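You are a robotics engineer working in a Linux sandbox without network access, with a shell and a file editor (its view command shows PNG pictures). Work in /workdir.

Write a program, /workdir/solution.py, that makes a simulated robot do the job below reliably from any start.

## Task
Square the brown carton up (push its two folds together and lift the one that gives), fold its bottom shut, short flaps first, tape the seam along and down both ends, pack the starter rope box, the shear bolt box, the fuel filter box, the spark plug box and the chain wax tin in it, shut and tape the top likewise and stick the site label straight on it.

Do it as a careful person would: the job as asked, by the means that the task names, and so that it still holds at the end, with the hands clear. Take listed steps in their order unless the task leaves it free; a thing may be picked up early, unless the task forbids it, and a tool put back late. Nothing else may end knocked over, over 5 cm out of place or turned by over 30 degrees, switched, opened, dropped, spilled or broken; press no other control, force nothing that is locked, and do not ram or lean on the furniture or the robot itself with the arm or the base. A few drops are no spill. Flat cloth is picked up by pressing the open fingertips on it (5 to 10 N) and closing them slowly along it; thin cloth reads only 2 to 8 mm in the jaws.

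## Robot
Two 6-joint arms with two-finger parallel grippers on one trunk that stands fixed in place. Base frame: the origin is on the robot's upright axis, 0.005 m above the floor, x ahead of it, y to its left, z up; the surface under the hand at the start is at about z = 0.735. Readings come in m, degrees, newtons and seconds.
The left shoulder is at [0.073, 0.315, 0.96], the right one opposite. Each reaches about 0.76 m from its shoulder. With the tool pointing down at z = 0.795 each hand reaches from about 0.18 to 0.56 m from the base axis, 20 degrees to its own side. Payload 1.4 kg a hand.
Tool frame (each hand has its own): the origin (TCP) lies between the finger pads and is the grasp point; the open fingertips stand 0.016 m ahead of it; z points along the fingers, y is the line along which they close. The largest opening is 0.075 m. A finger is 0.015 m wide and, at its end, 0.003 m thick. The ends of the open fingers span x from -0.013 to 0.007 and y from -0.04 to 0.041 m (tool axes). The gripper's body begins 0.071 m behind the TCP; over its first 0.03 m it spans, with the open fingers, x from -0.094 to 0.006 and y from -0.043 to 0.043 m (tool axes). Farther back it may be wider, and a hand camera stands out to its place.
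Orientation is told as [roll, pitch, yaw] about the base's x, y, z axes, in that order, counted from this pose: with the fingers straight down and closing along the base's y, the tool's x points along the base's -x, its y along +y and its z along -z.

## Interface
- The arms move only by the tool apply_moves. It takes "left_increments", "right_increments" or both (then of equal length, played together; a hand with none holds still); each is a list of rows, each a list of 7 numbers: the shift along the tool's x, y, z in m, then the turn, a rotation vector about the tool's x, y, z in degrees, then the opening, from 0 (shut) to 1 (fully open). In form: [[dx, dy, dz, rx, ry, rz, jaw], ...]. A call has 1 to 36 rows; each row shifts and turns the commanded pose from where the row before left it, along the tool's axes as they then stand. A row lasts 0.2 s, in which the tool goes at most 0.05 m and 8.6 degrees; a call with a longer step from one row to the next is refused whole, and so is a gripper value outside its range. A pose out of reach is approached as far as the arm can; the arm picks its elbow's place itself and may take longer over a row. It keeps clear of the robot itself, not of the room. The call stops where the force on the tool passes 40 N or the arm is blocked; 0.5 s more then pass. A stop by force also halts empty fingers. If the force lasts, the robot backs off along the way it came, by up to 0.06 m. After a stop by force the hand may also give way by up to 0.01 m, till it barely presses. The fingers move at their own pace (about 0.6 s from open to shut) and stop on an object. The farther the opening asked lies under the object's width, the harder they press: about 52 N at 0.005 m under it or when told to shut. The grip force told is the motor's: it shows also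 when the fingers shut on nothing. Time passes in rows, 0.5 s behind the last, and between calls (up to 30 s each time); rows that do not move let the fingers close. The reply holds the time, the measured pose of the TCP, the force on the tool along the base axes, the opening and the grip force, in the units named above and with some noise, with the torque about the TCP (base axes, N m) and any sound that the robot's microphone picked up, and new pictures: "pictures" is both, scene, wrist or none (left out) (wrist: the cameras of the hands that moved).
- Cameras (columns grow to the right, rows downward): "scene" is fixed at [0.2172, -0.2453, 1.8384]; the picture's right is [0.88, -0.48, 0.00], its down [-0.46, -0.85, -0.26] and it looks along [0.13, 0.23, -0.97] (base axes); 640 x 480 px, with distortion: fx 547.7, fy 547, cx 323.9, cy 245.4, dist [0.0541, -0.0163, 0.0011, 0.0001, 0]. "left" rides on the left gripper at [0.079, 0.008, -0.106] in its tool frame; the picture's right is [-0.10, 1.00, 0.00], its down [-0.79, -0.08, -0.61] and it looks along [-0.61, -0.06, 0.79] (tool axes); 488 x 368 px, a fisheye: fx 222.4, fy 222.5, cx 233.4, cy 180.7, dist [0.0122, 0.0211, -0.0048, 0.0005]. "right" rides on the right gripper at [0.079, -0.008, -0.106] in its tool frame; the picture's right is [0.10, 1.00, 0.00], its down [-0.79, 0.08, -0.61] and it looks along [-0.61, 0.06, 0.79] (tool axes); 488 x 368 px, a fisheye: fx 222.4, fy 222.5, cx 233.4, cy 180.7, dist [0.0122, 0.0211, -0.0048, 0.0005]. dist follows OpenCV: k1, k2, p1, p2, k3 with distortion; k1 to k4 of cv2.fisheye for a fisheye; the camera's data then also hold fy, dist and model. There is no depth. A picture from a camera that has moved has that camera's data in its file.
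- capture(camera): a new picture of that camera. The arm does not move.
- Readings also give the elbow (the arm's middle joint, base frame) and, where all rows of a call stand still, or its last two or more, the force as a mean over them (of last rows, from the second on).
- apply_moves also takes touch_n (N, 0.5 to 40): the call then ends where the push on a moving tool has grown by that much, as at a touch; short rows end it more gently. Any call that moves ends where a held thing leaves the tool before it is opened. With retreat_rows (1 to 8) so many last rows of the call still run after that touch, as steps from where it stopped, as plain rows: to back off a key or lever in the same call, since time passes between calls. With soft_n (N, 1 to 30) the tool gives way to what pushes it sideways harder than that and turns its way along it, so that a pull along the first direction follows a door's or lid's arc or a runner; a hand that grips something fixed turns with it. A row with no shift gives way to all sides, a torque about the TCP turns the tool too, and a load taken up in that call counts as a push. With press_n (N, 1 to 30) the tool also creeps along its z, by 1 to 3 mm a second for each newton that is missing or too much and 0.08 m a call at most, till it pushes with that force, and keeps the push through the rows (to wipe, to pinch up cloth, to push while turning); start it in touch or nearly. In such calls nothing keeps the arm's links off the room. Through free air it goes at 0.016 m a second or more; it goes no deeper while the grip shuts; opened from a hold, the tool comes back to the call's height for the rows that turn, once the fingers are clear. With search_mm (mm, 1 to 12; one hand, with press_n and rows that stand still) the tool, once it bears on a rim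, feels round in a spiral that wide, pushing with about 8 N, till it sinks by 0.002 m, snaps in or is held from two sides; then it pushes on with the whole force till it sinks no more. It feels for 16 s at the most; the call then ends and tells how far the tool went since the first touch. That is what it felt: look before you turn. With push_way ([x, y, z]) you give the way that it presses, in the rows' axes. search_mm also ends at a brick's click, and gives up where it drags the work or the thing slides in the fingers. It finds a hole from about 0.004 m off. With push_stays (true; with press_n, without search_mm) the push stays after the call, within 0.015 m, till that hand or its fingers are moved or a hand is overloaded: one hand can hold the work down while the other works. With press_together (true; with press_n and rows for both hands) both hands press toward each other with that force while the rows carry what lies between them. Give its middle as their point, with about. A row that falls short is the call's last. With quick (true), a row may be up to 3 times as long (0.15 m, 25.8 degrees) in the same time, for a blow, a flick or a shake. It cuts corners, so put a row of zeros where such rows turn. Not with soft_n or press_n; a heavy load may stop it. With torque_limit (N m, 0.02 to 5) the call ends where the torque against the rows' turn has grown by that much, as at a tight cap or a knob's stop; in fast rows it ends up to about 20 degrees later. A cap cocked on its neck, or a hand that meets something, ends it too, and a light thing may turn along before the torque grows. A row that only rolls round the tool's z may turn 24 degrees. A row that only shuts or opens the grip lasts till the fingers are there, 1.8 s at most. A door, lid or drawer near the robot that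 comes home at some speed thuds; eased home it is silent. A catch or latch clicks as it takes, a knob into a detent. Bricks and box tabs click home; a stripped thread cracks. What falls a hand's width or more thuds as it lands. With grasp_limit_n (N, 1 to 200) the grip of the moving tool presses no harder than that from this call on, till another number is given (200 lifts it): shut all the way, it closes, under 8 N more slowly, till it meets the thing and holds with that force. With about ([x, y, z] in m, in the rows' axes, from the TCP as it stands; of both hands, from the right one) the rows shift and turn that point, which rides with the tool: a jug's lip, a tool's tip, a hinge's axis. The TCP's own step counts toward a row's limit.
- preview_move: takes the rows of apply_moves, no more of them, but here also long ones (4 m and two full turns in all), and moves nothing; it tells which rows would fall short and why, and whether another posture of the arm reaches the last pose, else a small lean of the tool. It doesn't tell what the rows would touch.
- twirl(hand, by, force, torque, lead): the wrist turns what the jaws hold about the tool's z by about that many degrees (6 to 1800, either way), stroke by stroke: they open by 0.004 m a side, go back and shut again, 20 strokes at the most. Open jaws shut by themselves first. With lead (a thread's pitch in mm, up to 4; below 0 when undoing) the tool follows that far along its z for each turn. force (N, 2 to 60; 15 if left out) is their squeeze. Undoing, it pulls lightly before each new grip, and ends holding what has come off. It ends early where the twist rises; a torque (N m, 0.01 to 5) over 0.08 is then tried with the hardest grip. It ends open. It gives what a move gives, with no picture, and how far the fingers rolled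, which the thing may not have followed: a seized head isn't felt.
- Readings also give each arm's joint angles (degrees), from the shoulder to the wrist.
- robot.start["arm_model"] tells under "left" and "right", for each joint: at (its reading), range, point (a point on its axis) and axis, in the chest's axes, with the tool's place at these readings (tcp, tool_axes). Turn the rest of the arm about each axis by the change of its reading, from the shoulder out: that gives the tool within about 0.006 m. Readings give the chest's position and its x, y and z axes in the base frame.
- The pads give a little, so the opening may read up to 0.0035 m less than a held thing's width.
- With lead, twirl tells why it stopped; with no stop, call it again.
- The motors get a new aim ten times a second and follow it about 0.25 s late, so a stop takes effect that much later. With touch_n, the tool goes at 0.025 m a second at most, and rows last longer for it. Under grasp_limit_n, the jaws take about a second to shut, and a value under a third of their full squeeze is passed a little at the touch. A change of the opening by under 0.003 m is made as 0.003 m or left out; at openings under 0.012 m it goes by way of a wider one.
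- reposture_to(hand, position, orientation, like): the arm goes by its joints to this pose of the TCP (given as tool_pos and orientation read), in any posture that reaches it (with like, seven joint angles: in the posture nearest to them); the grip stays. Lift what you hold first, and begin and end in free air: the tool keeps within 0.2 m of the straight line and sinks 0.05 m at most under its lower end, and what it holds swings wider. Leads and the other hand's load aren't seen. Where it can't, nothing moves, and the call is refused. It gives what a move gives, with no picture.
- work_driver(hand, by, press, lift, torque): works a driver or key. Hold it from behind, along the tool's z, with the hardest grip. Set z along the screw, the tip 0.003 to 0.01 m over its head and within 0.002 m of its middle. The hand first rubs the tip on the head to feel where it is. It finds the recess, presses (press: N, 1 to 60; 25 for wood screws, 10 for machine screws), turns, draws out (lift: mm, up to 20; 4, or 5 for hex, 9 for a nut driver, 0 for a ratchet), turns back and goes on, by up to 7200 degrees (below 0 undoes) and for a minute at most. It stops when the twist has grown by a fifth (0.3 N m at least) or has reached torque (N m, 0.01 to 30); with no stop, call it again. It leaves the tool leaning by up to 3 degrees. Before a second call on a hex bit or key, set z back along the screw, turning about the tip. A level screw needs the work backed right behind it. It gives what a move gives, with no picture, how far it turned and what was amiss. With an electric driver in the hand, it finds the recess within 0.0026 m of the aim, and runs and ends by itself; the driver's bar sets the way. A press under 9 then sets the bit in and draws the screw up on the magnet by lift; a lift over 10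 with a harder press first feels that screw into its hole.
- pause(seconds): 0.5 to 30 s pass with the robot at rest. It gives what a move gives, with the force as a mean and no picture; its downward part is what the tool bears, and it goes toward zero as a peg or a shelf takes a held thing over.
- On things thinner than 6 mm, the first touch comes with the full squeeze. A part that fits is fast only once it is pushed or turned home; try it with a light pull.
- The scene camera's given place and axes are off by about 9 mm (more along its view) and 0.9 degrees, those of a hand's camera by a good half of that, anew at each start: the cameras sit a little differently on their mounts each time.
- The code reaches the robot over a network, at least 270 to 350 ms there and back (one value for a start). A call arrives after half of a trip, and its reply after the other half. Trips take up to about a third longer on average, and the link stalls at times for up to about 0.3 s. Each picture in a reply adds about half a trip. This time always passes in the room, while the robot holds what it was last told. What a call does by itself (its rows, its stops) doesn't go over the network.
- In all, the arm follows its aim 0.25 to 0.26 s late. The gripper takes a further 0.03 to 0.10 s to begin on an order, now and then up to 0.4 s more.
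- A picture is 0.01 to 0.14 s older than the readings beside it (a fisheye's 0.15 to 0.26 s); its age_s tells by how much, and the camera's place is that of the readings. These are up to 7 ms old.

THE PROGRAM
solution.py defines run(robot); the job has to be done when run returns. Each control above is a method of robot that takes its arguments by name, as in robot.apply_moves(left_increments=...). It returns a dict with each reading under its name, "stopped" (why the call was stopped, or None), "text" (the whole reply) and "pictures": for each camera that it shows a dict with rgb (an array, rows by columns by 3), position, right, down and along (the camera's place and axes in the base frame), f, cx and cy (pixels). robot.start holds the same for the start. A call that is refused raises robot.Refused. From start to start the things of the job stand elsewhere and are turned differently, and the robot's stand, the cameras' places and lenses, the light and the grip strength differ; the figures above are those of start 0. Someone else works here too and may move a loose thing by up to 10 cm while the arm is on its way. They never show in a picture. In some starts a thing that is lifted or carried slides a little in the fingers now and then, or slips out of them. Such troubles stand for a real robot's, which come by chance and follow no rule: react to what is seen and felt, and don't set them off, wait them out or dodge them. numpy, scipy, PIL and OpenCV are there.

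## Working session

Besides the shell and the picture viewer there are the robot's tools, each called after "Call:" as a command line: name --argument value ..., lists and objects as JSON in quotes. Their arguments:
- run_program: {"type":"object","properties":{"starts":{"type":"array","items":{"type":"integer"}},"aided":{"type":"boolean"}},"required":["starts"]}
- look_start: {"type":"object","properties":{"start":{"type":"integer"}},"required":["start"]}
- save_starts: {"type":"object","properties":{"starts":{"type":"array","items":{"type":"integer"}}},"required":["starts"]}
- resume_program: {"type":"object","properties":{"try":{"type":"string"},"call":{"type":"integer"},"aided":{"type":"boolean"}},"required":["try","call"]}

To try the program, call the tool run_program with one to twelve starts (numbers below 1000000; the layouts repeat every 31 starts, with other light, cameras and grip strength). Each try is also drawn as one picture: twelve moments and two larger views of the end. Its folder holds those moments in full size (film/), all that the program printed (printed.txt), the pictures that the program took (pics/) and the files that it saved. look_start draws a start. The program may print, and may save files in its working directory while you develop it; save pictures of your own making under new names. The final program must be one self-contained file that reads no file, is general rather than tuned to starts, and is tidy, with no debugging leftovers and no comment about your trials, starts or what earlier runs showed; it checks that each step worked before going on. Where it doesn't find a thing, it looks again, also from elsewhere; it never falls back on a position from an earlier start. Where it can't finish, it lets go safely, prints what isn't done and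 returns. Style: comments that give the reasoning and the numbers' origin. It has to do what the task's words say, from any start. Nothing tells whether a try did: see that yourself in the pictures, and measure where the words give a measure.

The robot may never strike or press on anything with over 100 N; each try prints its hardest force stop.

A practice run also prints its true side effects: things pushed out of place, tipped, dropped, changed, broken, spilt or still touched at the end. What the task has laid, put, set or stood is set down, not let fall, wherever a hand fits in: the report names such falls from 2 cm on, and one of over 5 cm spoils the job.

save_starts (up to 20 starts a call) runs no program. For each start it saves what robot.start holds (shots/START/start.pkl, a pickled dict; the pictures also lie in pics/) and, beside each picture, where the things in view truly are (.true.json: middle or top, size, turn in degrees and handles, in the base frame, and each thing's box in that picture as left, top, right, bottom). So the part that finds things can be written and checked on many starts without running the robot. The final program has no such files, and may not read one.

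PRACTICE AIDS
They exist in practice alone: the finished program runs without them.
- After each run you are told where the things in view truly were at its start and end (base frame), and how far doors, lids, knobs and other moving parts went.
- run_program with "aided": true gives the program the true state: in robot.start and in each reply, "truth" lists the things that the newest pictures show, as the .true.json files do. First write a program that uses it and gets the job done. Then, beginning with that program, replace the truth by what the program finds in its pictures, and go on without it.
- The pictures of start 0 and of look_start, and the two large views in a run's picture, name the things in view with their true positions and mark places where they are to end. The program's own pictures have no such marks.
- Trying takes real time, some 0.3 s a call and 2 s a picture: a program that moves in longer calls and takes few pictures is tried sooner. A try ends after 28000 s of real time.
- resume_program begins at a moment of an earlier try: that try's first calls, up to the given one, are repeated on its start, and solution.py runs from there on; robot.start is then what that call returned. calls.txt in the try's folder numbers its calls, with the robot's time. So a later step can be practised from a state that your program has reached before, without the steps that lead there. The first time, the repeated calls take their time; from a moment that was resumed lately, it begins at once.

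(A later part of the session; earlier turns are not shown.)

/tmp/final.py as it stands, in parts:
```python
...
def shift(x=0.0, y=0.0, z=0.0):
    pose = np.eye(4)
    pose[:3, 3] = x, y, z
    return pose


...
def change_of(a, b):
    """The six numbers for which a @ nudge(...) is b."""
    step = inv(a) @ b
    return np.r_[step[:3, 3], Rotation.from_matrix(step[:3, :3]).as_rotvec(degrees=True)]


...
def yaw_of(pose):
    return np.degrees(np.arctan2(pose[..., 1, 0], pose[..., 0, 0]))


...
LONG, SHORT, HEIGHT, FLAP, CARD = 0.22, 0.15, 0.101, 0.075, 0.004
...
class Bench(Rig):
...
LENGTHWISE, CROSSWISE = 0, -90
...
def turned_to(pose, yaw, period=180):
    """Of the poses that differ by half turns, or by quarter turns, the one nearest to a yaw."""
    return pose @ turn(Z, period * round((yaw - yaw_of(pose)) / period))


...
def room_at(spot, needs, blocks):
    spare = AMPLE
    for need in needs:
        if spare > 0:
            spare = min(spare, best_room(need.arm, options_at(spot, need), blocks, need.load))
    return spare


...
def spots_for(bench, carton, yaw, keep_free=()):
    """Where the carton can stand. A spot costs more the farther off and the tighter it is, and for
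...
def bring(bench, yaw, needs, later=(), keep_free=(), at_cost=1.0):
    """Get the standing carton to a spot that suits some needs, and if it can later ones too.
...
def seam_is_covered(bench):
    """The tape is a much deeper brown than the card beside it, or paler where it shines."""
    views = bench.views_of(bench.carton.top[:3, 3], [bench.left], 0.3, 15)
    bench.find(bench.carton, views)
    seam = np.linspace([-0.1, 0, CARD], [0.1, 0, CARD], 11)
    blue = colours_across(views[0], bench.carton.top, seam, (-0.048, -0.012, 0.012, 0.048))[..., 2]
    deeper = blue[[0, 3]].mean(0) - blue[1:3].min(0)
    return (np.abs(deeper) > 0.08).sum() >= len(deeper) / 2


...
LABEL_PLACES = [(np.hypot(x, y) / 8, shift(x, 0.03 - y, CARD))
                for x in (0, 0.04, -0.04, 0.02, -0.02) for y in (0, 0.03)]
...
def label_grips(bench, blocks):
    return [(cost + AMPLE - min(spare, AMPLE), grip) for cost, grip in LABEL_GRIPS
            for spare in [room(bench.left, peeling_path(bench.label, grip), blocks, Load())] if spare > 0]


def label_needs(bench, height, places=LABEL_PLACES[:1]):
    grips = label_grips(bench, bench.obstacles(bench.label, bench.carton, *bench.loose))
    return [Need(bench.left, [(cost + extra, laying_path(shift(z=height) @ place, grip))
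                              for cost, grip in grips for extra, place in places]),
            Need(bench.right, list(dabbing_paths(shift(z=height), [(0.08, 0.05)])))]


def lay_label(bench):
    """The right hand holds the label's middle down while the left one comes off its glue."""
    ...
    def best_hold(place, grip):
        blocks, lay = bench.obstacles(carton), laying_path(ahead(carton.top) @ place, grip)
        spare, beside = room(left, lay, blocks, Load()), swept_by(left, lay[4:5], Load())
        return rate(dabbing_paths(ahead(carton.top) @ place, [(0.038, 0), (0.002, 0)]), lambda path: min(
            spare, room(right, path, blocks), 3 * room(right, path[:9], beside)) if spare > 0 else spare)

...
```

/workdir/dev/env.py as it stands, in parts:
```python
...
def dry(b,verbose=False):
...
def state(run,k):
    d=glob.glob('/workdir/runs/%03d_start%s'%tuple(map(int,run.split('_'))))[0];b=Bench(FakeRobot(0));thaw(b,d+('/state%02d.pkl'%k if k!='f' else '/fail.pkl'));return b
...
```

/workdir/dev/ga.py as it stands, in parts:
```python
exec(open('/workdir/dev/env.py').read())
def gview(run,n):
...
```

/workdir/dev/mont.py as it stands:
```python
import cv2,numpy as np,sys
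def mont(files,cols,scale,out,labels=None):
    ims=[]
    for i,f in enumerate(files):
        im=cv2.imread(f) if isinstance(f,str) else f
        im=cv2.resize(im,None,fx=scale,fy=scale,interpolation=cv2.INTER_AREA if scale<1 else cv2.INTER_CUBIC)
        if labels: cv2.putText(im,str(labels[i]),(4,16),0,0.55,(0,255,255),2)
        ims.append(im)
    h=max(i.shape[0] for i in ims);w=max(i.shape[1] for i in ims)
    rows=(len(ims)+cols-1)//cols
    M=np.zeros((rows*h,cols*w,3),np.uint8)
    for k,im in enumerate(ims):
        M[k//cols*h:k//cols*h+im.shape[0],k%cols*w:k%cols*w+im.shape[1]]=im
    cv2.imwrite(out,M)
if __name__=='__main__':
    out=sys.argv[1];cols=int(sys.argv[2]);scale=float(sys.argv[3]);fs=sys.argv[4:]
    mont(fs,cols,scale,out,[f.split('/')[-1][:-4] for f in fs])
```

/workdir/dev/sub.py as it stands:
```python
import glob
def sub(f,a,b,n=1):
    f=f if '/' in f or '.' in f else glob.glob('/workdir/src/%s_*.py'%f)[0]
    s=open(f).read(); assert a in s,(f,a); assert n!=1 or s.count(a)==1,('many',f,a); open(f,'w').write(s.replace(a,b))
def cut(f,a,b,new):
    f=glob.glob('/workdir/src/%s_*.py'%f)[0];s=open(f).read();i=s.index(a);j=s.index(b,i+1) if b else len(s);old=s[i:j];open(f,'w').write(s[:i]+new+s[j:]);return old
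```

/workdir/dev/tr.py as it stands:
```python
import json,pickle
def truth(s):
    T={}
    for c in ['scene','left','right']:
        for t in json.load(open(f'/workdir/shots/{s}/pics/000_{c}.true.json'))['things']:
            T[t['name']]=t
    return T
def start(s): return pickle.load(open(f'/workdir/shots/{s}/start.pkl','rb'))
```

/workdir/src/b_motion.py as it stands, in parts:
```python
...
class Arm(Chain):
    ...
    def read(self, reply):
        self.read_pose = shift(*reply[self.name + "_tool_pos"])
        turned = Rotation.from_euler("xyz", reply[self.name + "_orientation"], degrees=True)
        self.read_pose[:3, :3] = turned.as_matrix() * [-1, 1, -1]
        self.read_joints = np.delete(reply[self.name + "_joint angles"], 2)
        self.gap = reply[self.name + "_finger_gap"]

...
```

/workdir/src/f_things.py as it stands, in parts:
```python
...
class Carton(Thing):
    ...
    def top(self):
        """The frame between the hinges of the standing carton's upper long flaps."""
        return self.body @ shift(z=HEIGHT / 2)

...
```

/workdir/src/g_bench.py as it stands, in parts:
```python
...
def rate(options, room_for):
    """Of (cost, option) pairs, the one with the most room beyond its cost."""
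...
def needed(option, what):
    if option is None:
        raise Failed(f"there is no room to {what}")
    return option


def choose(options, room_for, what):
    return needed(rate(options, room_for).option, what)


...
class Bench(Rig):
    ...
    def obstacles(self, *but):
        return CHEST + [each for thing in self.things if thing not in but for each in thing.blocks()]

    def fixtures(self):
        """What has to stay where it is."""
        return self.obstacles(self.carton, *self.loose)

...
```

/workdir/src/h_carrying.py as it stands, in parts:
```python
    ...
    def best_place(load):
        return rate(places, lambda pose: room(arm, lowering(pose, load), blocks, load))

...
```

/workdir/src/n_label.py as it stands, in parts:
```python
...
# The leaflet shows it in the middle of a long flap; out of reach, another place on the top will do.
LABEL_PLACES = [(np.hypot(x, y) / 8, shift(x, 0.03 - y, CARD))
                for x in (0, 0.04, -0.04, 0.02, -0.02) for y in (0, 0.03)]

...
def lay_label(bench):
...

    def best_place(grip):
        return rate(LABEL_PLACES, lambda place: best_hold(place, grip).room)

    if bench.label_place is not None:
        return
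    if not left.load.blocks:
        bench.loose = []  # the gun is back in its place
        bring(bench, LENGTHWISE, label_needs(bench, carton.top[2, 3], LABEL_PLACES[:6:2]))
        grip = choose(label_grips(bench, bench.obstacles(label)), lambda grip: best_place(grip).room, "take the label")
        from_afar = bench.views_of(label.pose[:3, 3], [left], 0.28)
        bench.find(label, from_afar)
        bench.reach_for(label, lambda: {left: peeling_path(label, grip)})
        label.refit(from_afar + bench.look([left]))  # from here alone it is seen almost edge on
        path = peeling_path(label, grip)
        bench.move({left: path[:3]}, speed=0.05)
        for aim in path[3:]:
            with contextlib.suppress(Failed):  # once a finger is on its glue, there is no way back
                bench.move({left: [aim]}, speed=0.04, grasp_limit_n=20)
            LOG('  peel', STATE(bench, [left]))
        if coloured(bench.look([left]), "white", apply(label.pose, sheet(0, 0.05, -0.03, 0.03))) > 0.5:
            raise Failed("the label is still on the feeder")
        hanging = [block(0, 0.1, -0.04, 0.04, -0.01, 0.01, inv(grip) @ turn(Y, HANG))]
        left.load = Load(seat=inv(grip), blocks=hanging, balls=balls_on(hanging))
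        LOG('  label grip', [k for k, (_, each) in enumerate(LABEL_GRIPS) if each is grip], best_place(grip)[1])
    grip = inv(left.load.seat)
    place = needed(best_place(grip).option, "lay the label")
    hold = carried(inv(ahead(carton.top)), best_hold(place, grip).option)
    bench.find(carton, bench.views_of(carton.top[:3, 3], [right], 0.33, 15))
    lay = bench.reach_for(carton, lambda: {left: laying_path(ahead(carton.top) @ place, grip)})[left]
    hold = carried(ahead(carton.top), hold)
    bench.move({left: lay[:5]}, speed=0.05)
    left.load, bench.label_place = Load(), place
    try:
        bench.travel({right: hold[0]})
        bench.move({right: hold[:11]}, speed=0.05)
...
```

```bash
cd /workdir && cat > /tmp/lb.py <<'E'
exec(open('/workdir/dev/env.py').read())
S={}
for f in sorted(glob.glob('/workdir/runs/1[4-8]*/state17.pkl')):
    r=f.split('/')[-2].replace('start','');S[int(r.split('_')[1])%31]=r
for L in sorted(S)[int(sys.argv[1])::2]:
    b=state(S[L],17);b.loose=[];c=b.carton;here=turned_to(c.pose,0);bl=b.fixtures();h=c.top[2,3];t0=time.time()
    R=[int(1e3*room_at(here,label_needs(b,h,[(0,shift(x,.03,CARD))]),bl)) for x in (0,.01,.02,.04)];s=''
    if R[0]<5:
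        needs=label_needs(b,h);ch=rate(spots_for(b,c,0),lambda p:min(room_at(p,needs,bl),.01))
        s='none' if ch.option is None else 'move %s room %d'%((change_of(here,ch.option)[[0,1,5]]*[1e3,1e3,1]).astype(int),ch.room*1e3)
    print(L,here[:2,3].round(2),int(yaw_of(here)),[max(x,-1) for x in R],s,flush=True)
E
(python3 /tmp/lb.py 0 > /tmp/lb0 2>&1 & python3 /tmp/lb.py 1 > /tmp/lb1 2>&1; wait); sort -n /tmp/lb0 /tmp/lb1; sed -n '/^def room(/,/^def /p' src/g_bench.py
```

```text
0 [ 0.44 -0.04] 20 [15, 15, 15, 15] 
1 [ 0.47 -0.09] 14 [12, 13, 13, 15] 
2 [0.46 0.  ] 19 [15, 15, 15, 15] 
3 [ 0.44 -0.07] 14 [12, 15, 15, 15] 
4 [ 0.44 -0.07] 9 [13, 13, 13, 13] 
5 [0.44 0.03] 26 [9, 12, 12, 12] 
6 [ 0.45 -0.17] 1 [15, 15, 15, 15] 
7 [ 0.44 -0.07] 13 [15, 10, 14, 15] 
8 [ 0.44 -0.03] 22 [8, 14, 15, 15] 
9 [ 0.45 -0.07] 14 [15, 14, 13, 15] 
10 [ 0.44 -0.02] 21 [2, 7, 11, 15] move [ -1  -2 -21] room 10
11 [0.44 0.03] 27 [10, 15, 15, 15] 
12 [ 0.43 -0.01] 21 [1, 8, 13, 13] move [  8   1 -21] room 10
13 [ 0.5  -0.15] 6 [12, 15, 15, 15] 
14 [0.46 0.07] 0 [15, 15, 15, 15] 
15 [ 0.43 -0.05] 15 [15, 15, 15, 12] 
16 [ 0.47 -0.07] 9 [15, 15, 15, 15] 
17 [ 0.42 -0.03] 12 [7, 12, 15, 15] 
18 [ 0.46 -0.1 ] 8 [10, 15, 15, 15] 
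19 [ 0.43 -0.05] 14 [13, 12, 13, 14] 
20 [ 0.43 -0.02] 22 [13, 6, 11, 15] 
21 [ 0.44 -0.05] 15 [9, 15, 13, 15] 
22 [ 0.45 -0.02] 14 [9, 12, 12, 11] 
23 [ 0.43 -0.02] 19 [11, 10, 11, 13] 
24 [ 0.48 -0.05] 13 [15, 15, 15, 15] 
25 [ 0.44 -0.07] 14 [15, 15, 15, 14] 
26 [ 0.47 -0.1 ] 12 [3, 0, 1, 3] move [  5   3 -12] room 10
27 [ 0.48 -0.1 ] 8 [15, 15, 15, 15] 
28 [0.44 0.01] 28 [13, 5, 12, 15] 
29 [ 0.43 -0.07] 21 [12, 13, 14, 15] 
30 [0.44 0.01] 26 [5, 11, 15, 15] 
def room(arm, path, blocks, load=None):
    """The least clearance along a path of aims; a degree from a joint's stop counts as 1.5 mm.
    Only the fingers and what they hold may touch the table."""
    q, margin = arm.joints_for(np.array([aim.pose for aim in path]))
    if margin.min() < 0:
        return -1.0
    frames = arm.links(q)
    gap = max(arm.gap if aim.gap is None else aim.gap for aim in path)
    spare = min(0.0015 * margin.min(), (body_balls(frames) @ [0, 0, 1, -1]).min() + 0.005,
                distance_to(blocks, arm_balls(frames, gap, load or arm.load)).min())
    # For a push the hand is sent farther than it gets, and the robot refuses that near its chest.
    sent = [at + GIVE * arm.torques(links, apply(aim.pose, aim.at), aim.force)
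            for at, links, aim in zip(q, frames, path) if spare > 0 and norm(aim.force) > 6]
    return min(spare, distance_to(CHEST, body_balls(arm.links(sent))).min()) if sent else spare


def rate(options, room_for):
```

```bash
cd /workdir && cp -r src /tmp/src_186 && python3 - <<'E'
exec(open('/workdir/dev/sub.py').read())
sub('n','''LABEL_PLACES = [(np.hypot(x, y) / 8, shift(x, 0.03 - y, CARD))
                for x in (0, 0.04, -0.04, 0.02, -0.02) for y in (0, 0.03)]''','''LABEL_PLACES = [(np.hypot(x, y) / 2, shift(x, 0.03 - y, CARD))
                for y in (0, 0.03) for x in (0, 0.01, 0.02, 0.04, -0.02, -0.04)]''')
sub('n','''        bring(bench, LENGTHWISE, label_needs(bench, carton.top[2, 3], LABEL_PLACES[:6:2]))
        grip = choose(label_grips(bench, bench.obstacles(label)), lambda grip: best_place(grip).room, "take the label")
''','''        bring(bench, LENGTHWISE, label_needs(bench, carton.top[2, 3], LABEL_PLACES[:6]))
        plans = [(cost + extra, (place, grip)) for cost, grip in label_grips(bench, bench.obstacles(label))
                 for extra, place in LABEL_PLACES]
        _, grip = choose(plans, lambda plan: best_hold(*plan).room, "take the label")
''')
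sub('n','''    def best_place(grip):
        return rate(LABEL_PLACES, lambda place: best_hold(place, grip).room)

''','')
sub('n',''' if each is grip], best_place(grip)[1])''',''' if each is grip])''')
sub('n','''    place = needed(best_place(grip).option, "lay the label")
''','''    place = choose(LABEL_PLACES, lambda place: best_hold(place, grip).room, "lay the label")
    LOG('  label place', place[:2, 3], best_hold(place, grip).room)
''')
E
cat > /tmp/lb.py <<'E'
exec(open('/workdir/dev/env.py').read())
S={}
for f in sorted(glob.glob('/workdir/runs/1[4-8]*/state17.pkl')):
    r=f.split('/')[-2].replace('start','');S[int(r.split('_')[1])%31]=r
def LOG(*a):
    if 'label' in a[0]: O.append('%s %s'%(a[1],int(a[2]*1e3) if len(a)>2 else ''))
    if 'spot' in a[0] and not a[-1]: O.append('MOVE')
for L in sorted(S)[int(sys.argv[1])::2]:
    b=dry(state(S[L],17));O=[];t0=time.time()
    try: lay_label(b)
    except Failed as e: O.append(str(e))
    print(L,*O,'%.0fs'%(time.time()-t0),flush=True)
E
(python3 /tmp/lb.py 0 > /tmp/lb0 2>&1 & python3 /tmp/lb.py 1 > /tmp/lb1 2>&1; wait); sort -n /tmp/lb0 /tmp/lb1 | tr '\n' ';'; echo; grep -h "label grip" runs/1[4-8]*/log.txt | awk '{print $3}' | sort | uniq -c | tr '\n' ' '
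python3 - <<'E'
import cv2,numpy as np
im=cv2.blur(cv2.imread('/workdir/runs/186_start254/pics/365_left.png')[::-1,::-1,::-1].copy(),(3,3)).astype(float)
k=268/500
for x in range(130,410,30):
    p=lambda y:np.log(im[int(100+y*k),int(110+x*k)]+1)
    d=p(294)-p(325);print(x,(100*d).astype(int),int(100*(d[0]-d[2])),end=' | ')
E
```

```text
0 [8]  [0.   0.03] 15 3s;1 [2]  [0.   0.03] 11 3s;2 [2]  [0.   0.03] 15 3s;3 [8]  [0.   0.03] 12 4s;4 [8]  [0.   0.03] 15 4s;5 [2]  [0.   0.03] 9 3s;6 [8]  [0.   0.03] 15 3s;7 [8]  [0.   0.03] 15 3s;8 [8]  [0.   0.03] 15 4s;9 [8]  [0.   0.03] 15 4s;10 MOVE [4]  [0.   0.03] 15 5s;11 [2]  [0.   0.03] 10 3s;12 [6]  [0.02 0.03] 14 4s;13 [4]  [0.   0.03] 12 2s;14 [2]  [0.   0.03] 15 3s;15 [8]  [0.   0.03] 15 4s;16 [2]  [0.   0.03] 15 3s;17 [0]  [0.01 0.03] 12 3s;18 [2]  [0.   0.03] 10 3s;19 [8]  [0.   0.03] 13 4s;20 [8]  [0.   0.03] 13 4s;21 [6]  [0.01 0.03] 15 3s;22 [0]  [0.   0.03] 9 3s;23 [8]  [0.   0.03] 11 3s;24 [2]  [0.   0.03] 15 3s;25 [8]  [0.   0.03] 15 3s;26 MOVE [9]  [0.   0.03] 15 4s;27 [2]  [0.   0.03] 13 3s;28 [8]  [0.   0.03] 13 3s;29 [10]  [0.   0.03] 12 4s;30 [2]  [0.01 0.03] 11 3s;
      4 [0]      78 [2]      20 [4]       6 [6]       1 [8]       4 [9] 130 [19 16 27] -7 | 160 [16 14 25] -8 | 190 [20 21 36] -16 | 220 [18 24 41] -23 | 250 [18 30 48] -29 | 280 [24 33 53] -28 | 310 [18 17 30] -11 | 340 [  2 -11 -33] 36 | 370 [  3 -18 -65] 68 | 400 [  0 -21 -77] 78 | 
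```

```bash
cd /workdir && python3 - <<'E'
exec(open('/workdir/dev/sub.py').read())
sub('n','''LABEL_PLACES = [(np.hypot(x, y) / 2, shift''','''LABEL_PLACES = [(20 * (x * x + y * y), shift''')
sub('l','''    deeper = blue[[0, 3]].mean(0) - blue[1:3].min(0)
    LOG('  seam', (100 * deeper).astype(int))
    return (np.abs(deeper) > 0.08).sum() >= len(deeper) / 2''','''    unlike = np.abs(blue[1:3] - blue[[0, 3]].mean(0)).max(0)
    LOG('  seam', (100 * unlike).astype(int))
    return (unlike > 0.08).sum() >= len(unlike) / 2''')
E
(python3 /tmp/lb.py 0 > /tmp/lb0 2>&1 & python3 /tmp/lb.py 1 > /tmp/lb1 2>&1; wait); sort -n /tmp/lb0 /tmp/lb1 | sed 's/ \+0.03\]//; s/  \[/ /' | tr '\n' ';'; echo; python3 dev/final.py; sed -n 1,60p solution.py
```

```text
0 [8] 0. 15 3s;1 [2] 0.01 13 3s;2 [2] 0. 15 3s;3 [8] 0.01 15 4s;4 [8] 0. 15 4s;5 [2] 0.01 12 3s;6 [8] 0. 15 3s;7 [2] 0.01 10 3s;8 [6] 0.01 15 3s;9 [6] 0.01 14 4s;10 [2] 0.01 7 4s;11 [2] 0. 10 3s;12 [6] 0.02 14 5s;13 [4] 0.01 15 3s;14 [2] 0. 15 3s;15 [8] 0. 15 4s;16 [2] 0. 15 3s;17 [0] 0.01 12 3s;18 [2] 0.01 15 3s;19 [8] 0. 13 4s;20 [8] 0. 13 4s;21 [6] 0.01 15 3s;22 [0] 0. 9 3s;23 [8] 0. 11 3s;24 [2] 0. 15 3s;25 [8] 0. 15 3s;26 MOVE [9] 0. 15 4s;27 [2] 0. 13 3s;28 [2] 0.02 12 4s;29 [10] 0. 12 4s;30 [2] 0.01 11 3s;
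unused arg facing tool
undefined set()
2886 lines; long: []
"""Square up a carton, fold and tape its bottom, pack it, fold and tape its top, label it.

The hands' cameras first look all round. That calibrates them and the arms, and outline models of the
things are then fitted to the pictures. Each step picks, from a family of paths for the hands, the one
with the most clearance; if there is none, it moves the carton or puts loose things aside. It looks
again just before it touches anything, checks its result by sight, touch or sound, and if that check
fails is tried anew from what is then seen.

Lengths are in metres, angles in degrees, forces in newtons; a pose is a 4 x 4 matrix. Places are
told in the table frame: the base frame, raised so that the table's top is at z = 0.
"""
import contextlib
import copy
import itertools
from collections import namedtuple

import cv2
import numpy as np
from scipy.linalg import block_diag
from scipy.optimize import minimize
from scipy.sparse import coo_matrix
from scipy.sparse.csgraph import connected_components, dijkstra
from scipy.spatial.transform import Rotation


class Failed(Exception):
    """A step did not do what it should."""


# ---------------------------------------------------------------- geometry

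X, Y, Z = np.eye(3)
inv = np.linalg.inv


def cos(degrees):
    return np.cos(np.radians(degrees))


def sin(degrees):
    return np.sin(np.radians(degrees))


def norm(v):
    return np.linalg.norm(v, axis=-1)


def unit(v):
    return v / np.maximum(norm(v), 1e-12)[..., None]


def wrap(degrees, period=360):
    return (degrees + period / 2) % period - period / 2


def shift(x=0.0, y=0.0, z=0.0):
    pose = np.eye(4)
    pose[:3, 3] = x, y, z
    return pose
```

```bash
cd /workdir && cp solution.py /tmp/final_187.py
```

```text
(no output)
```

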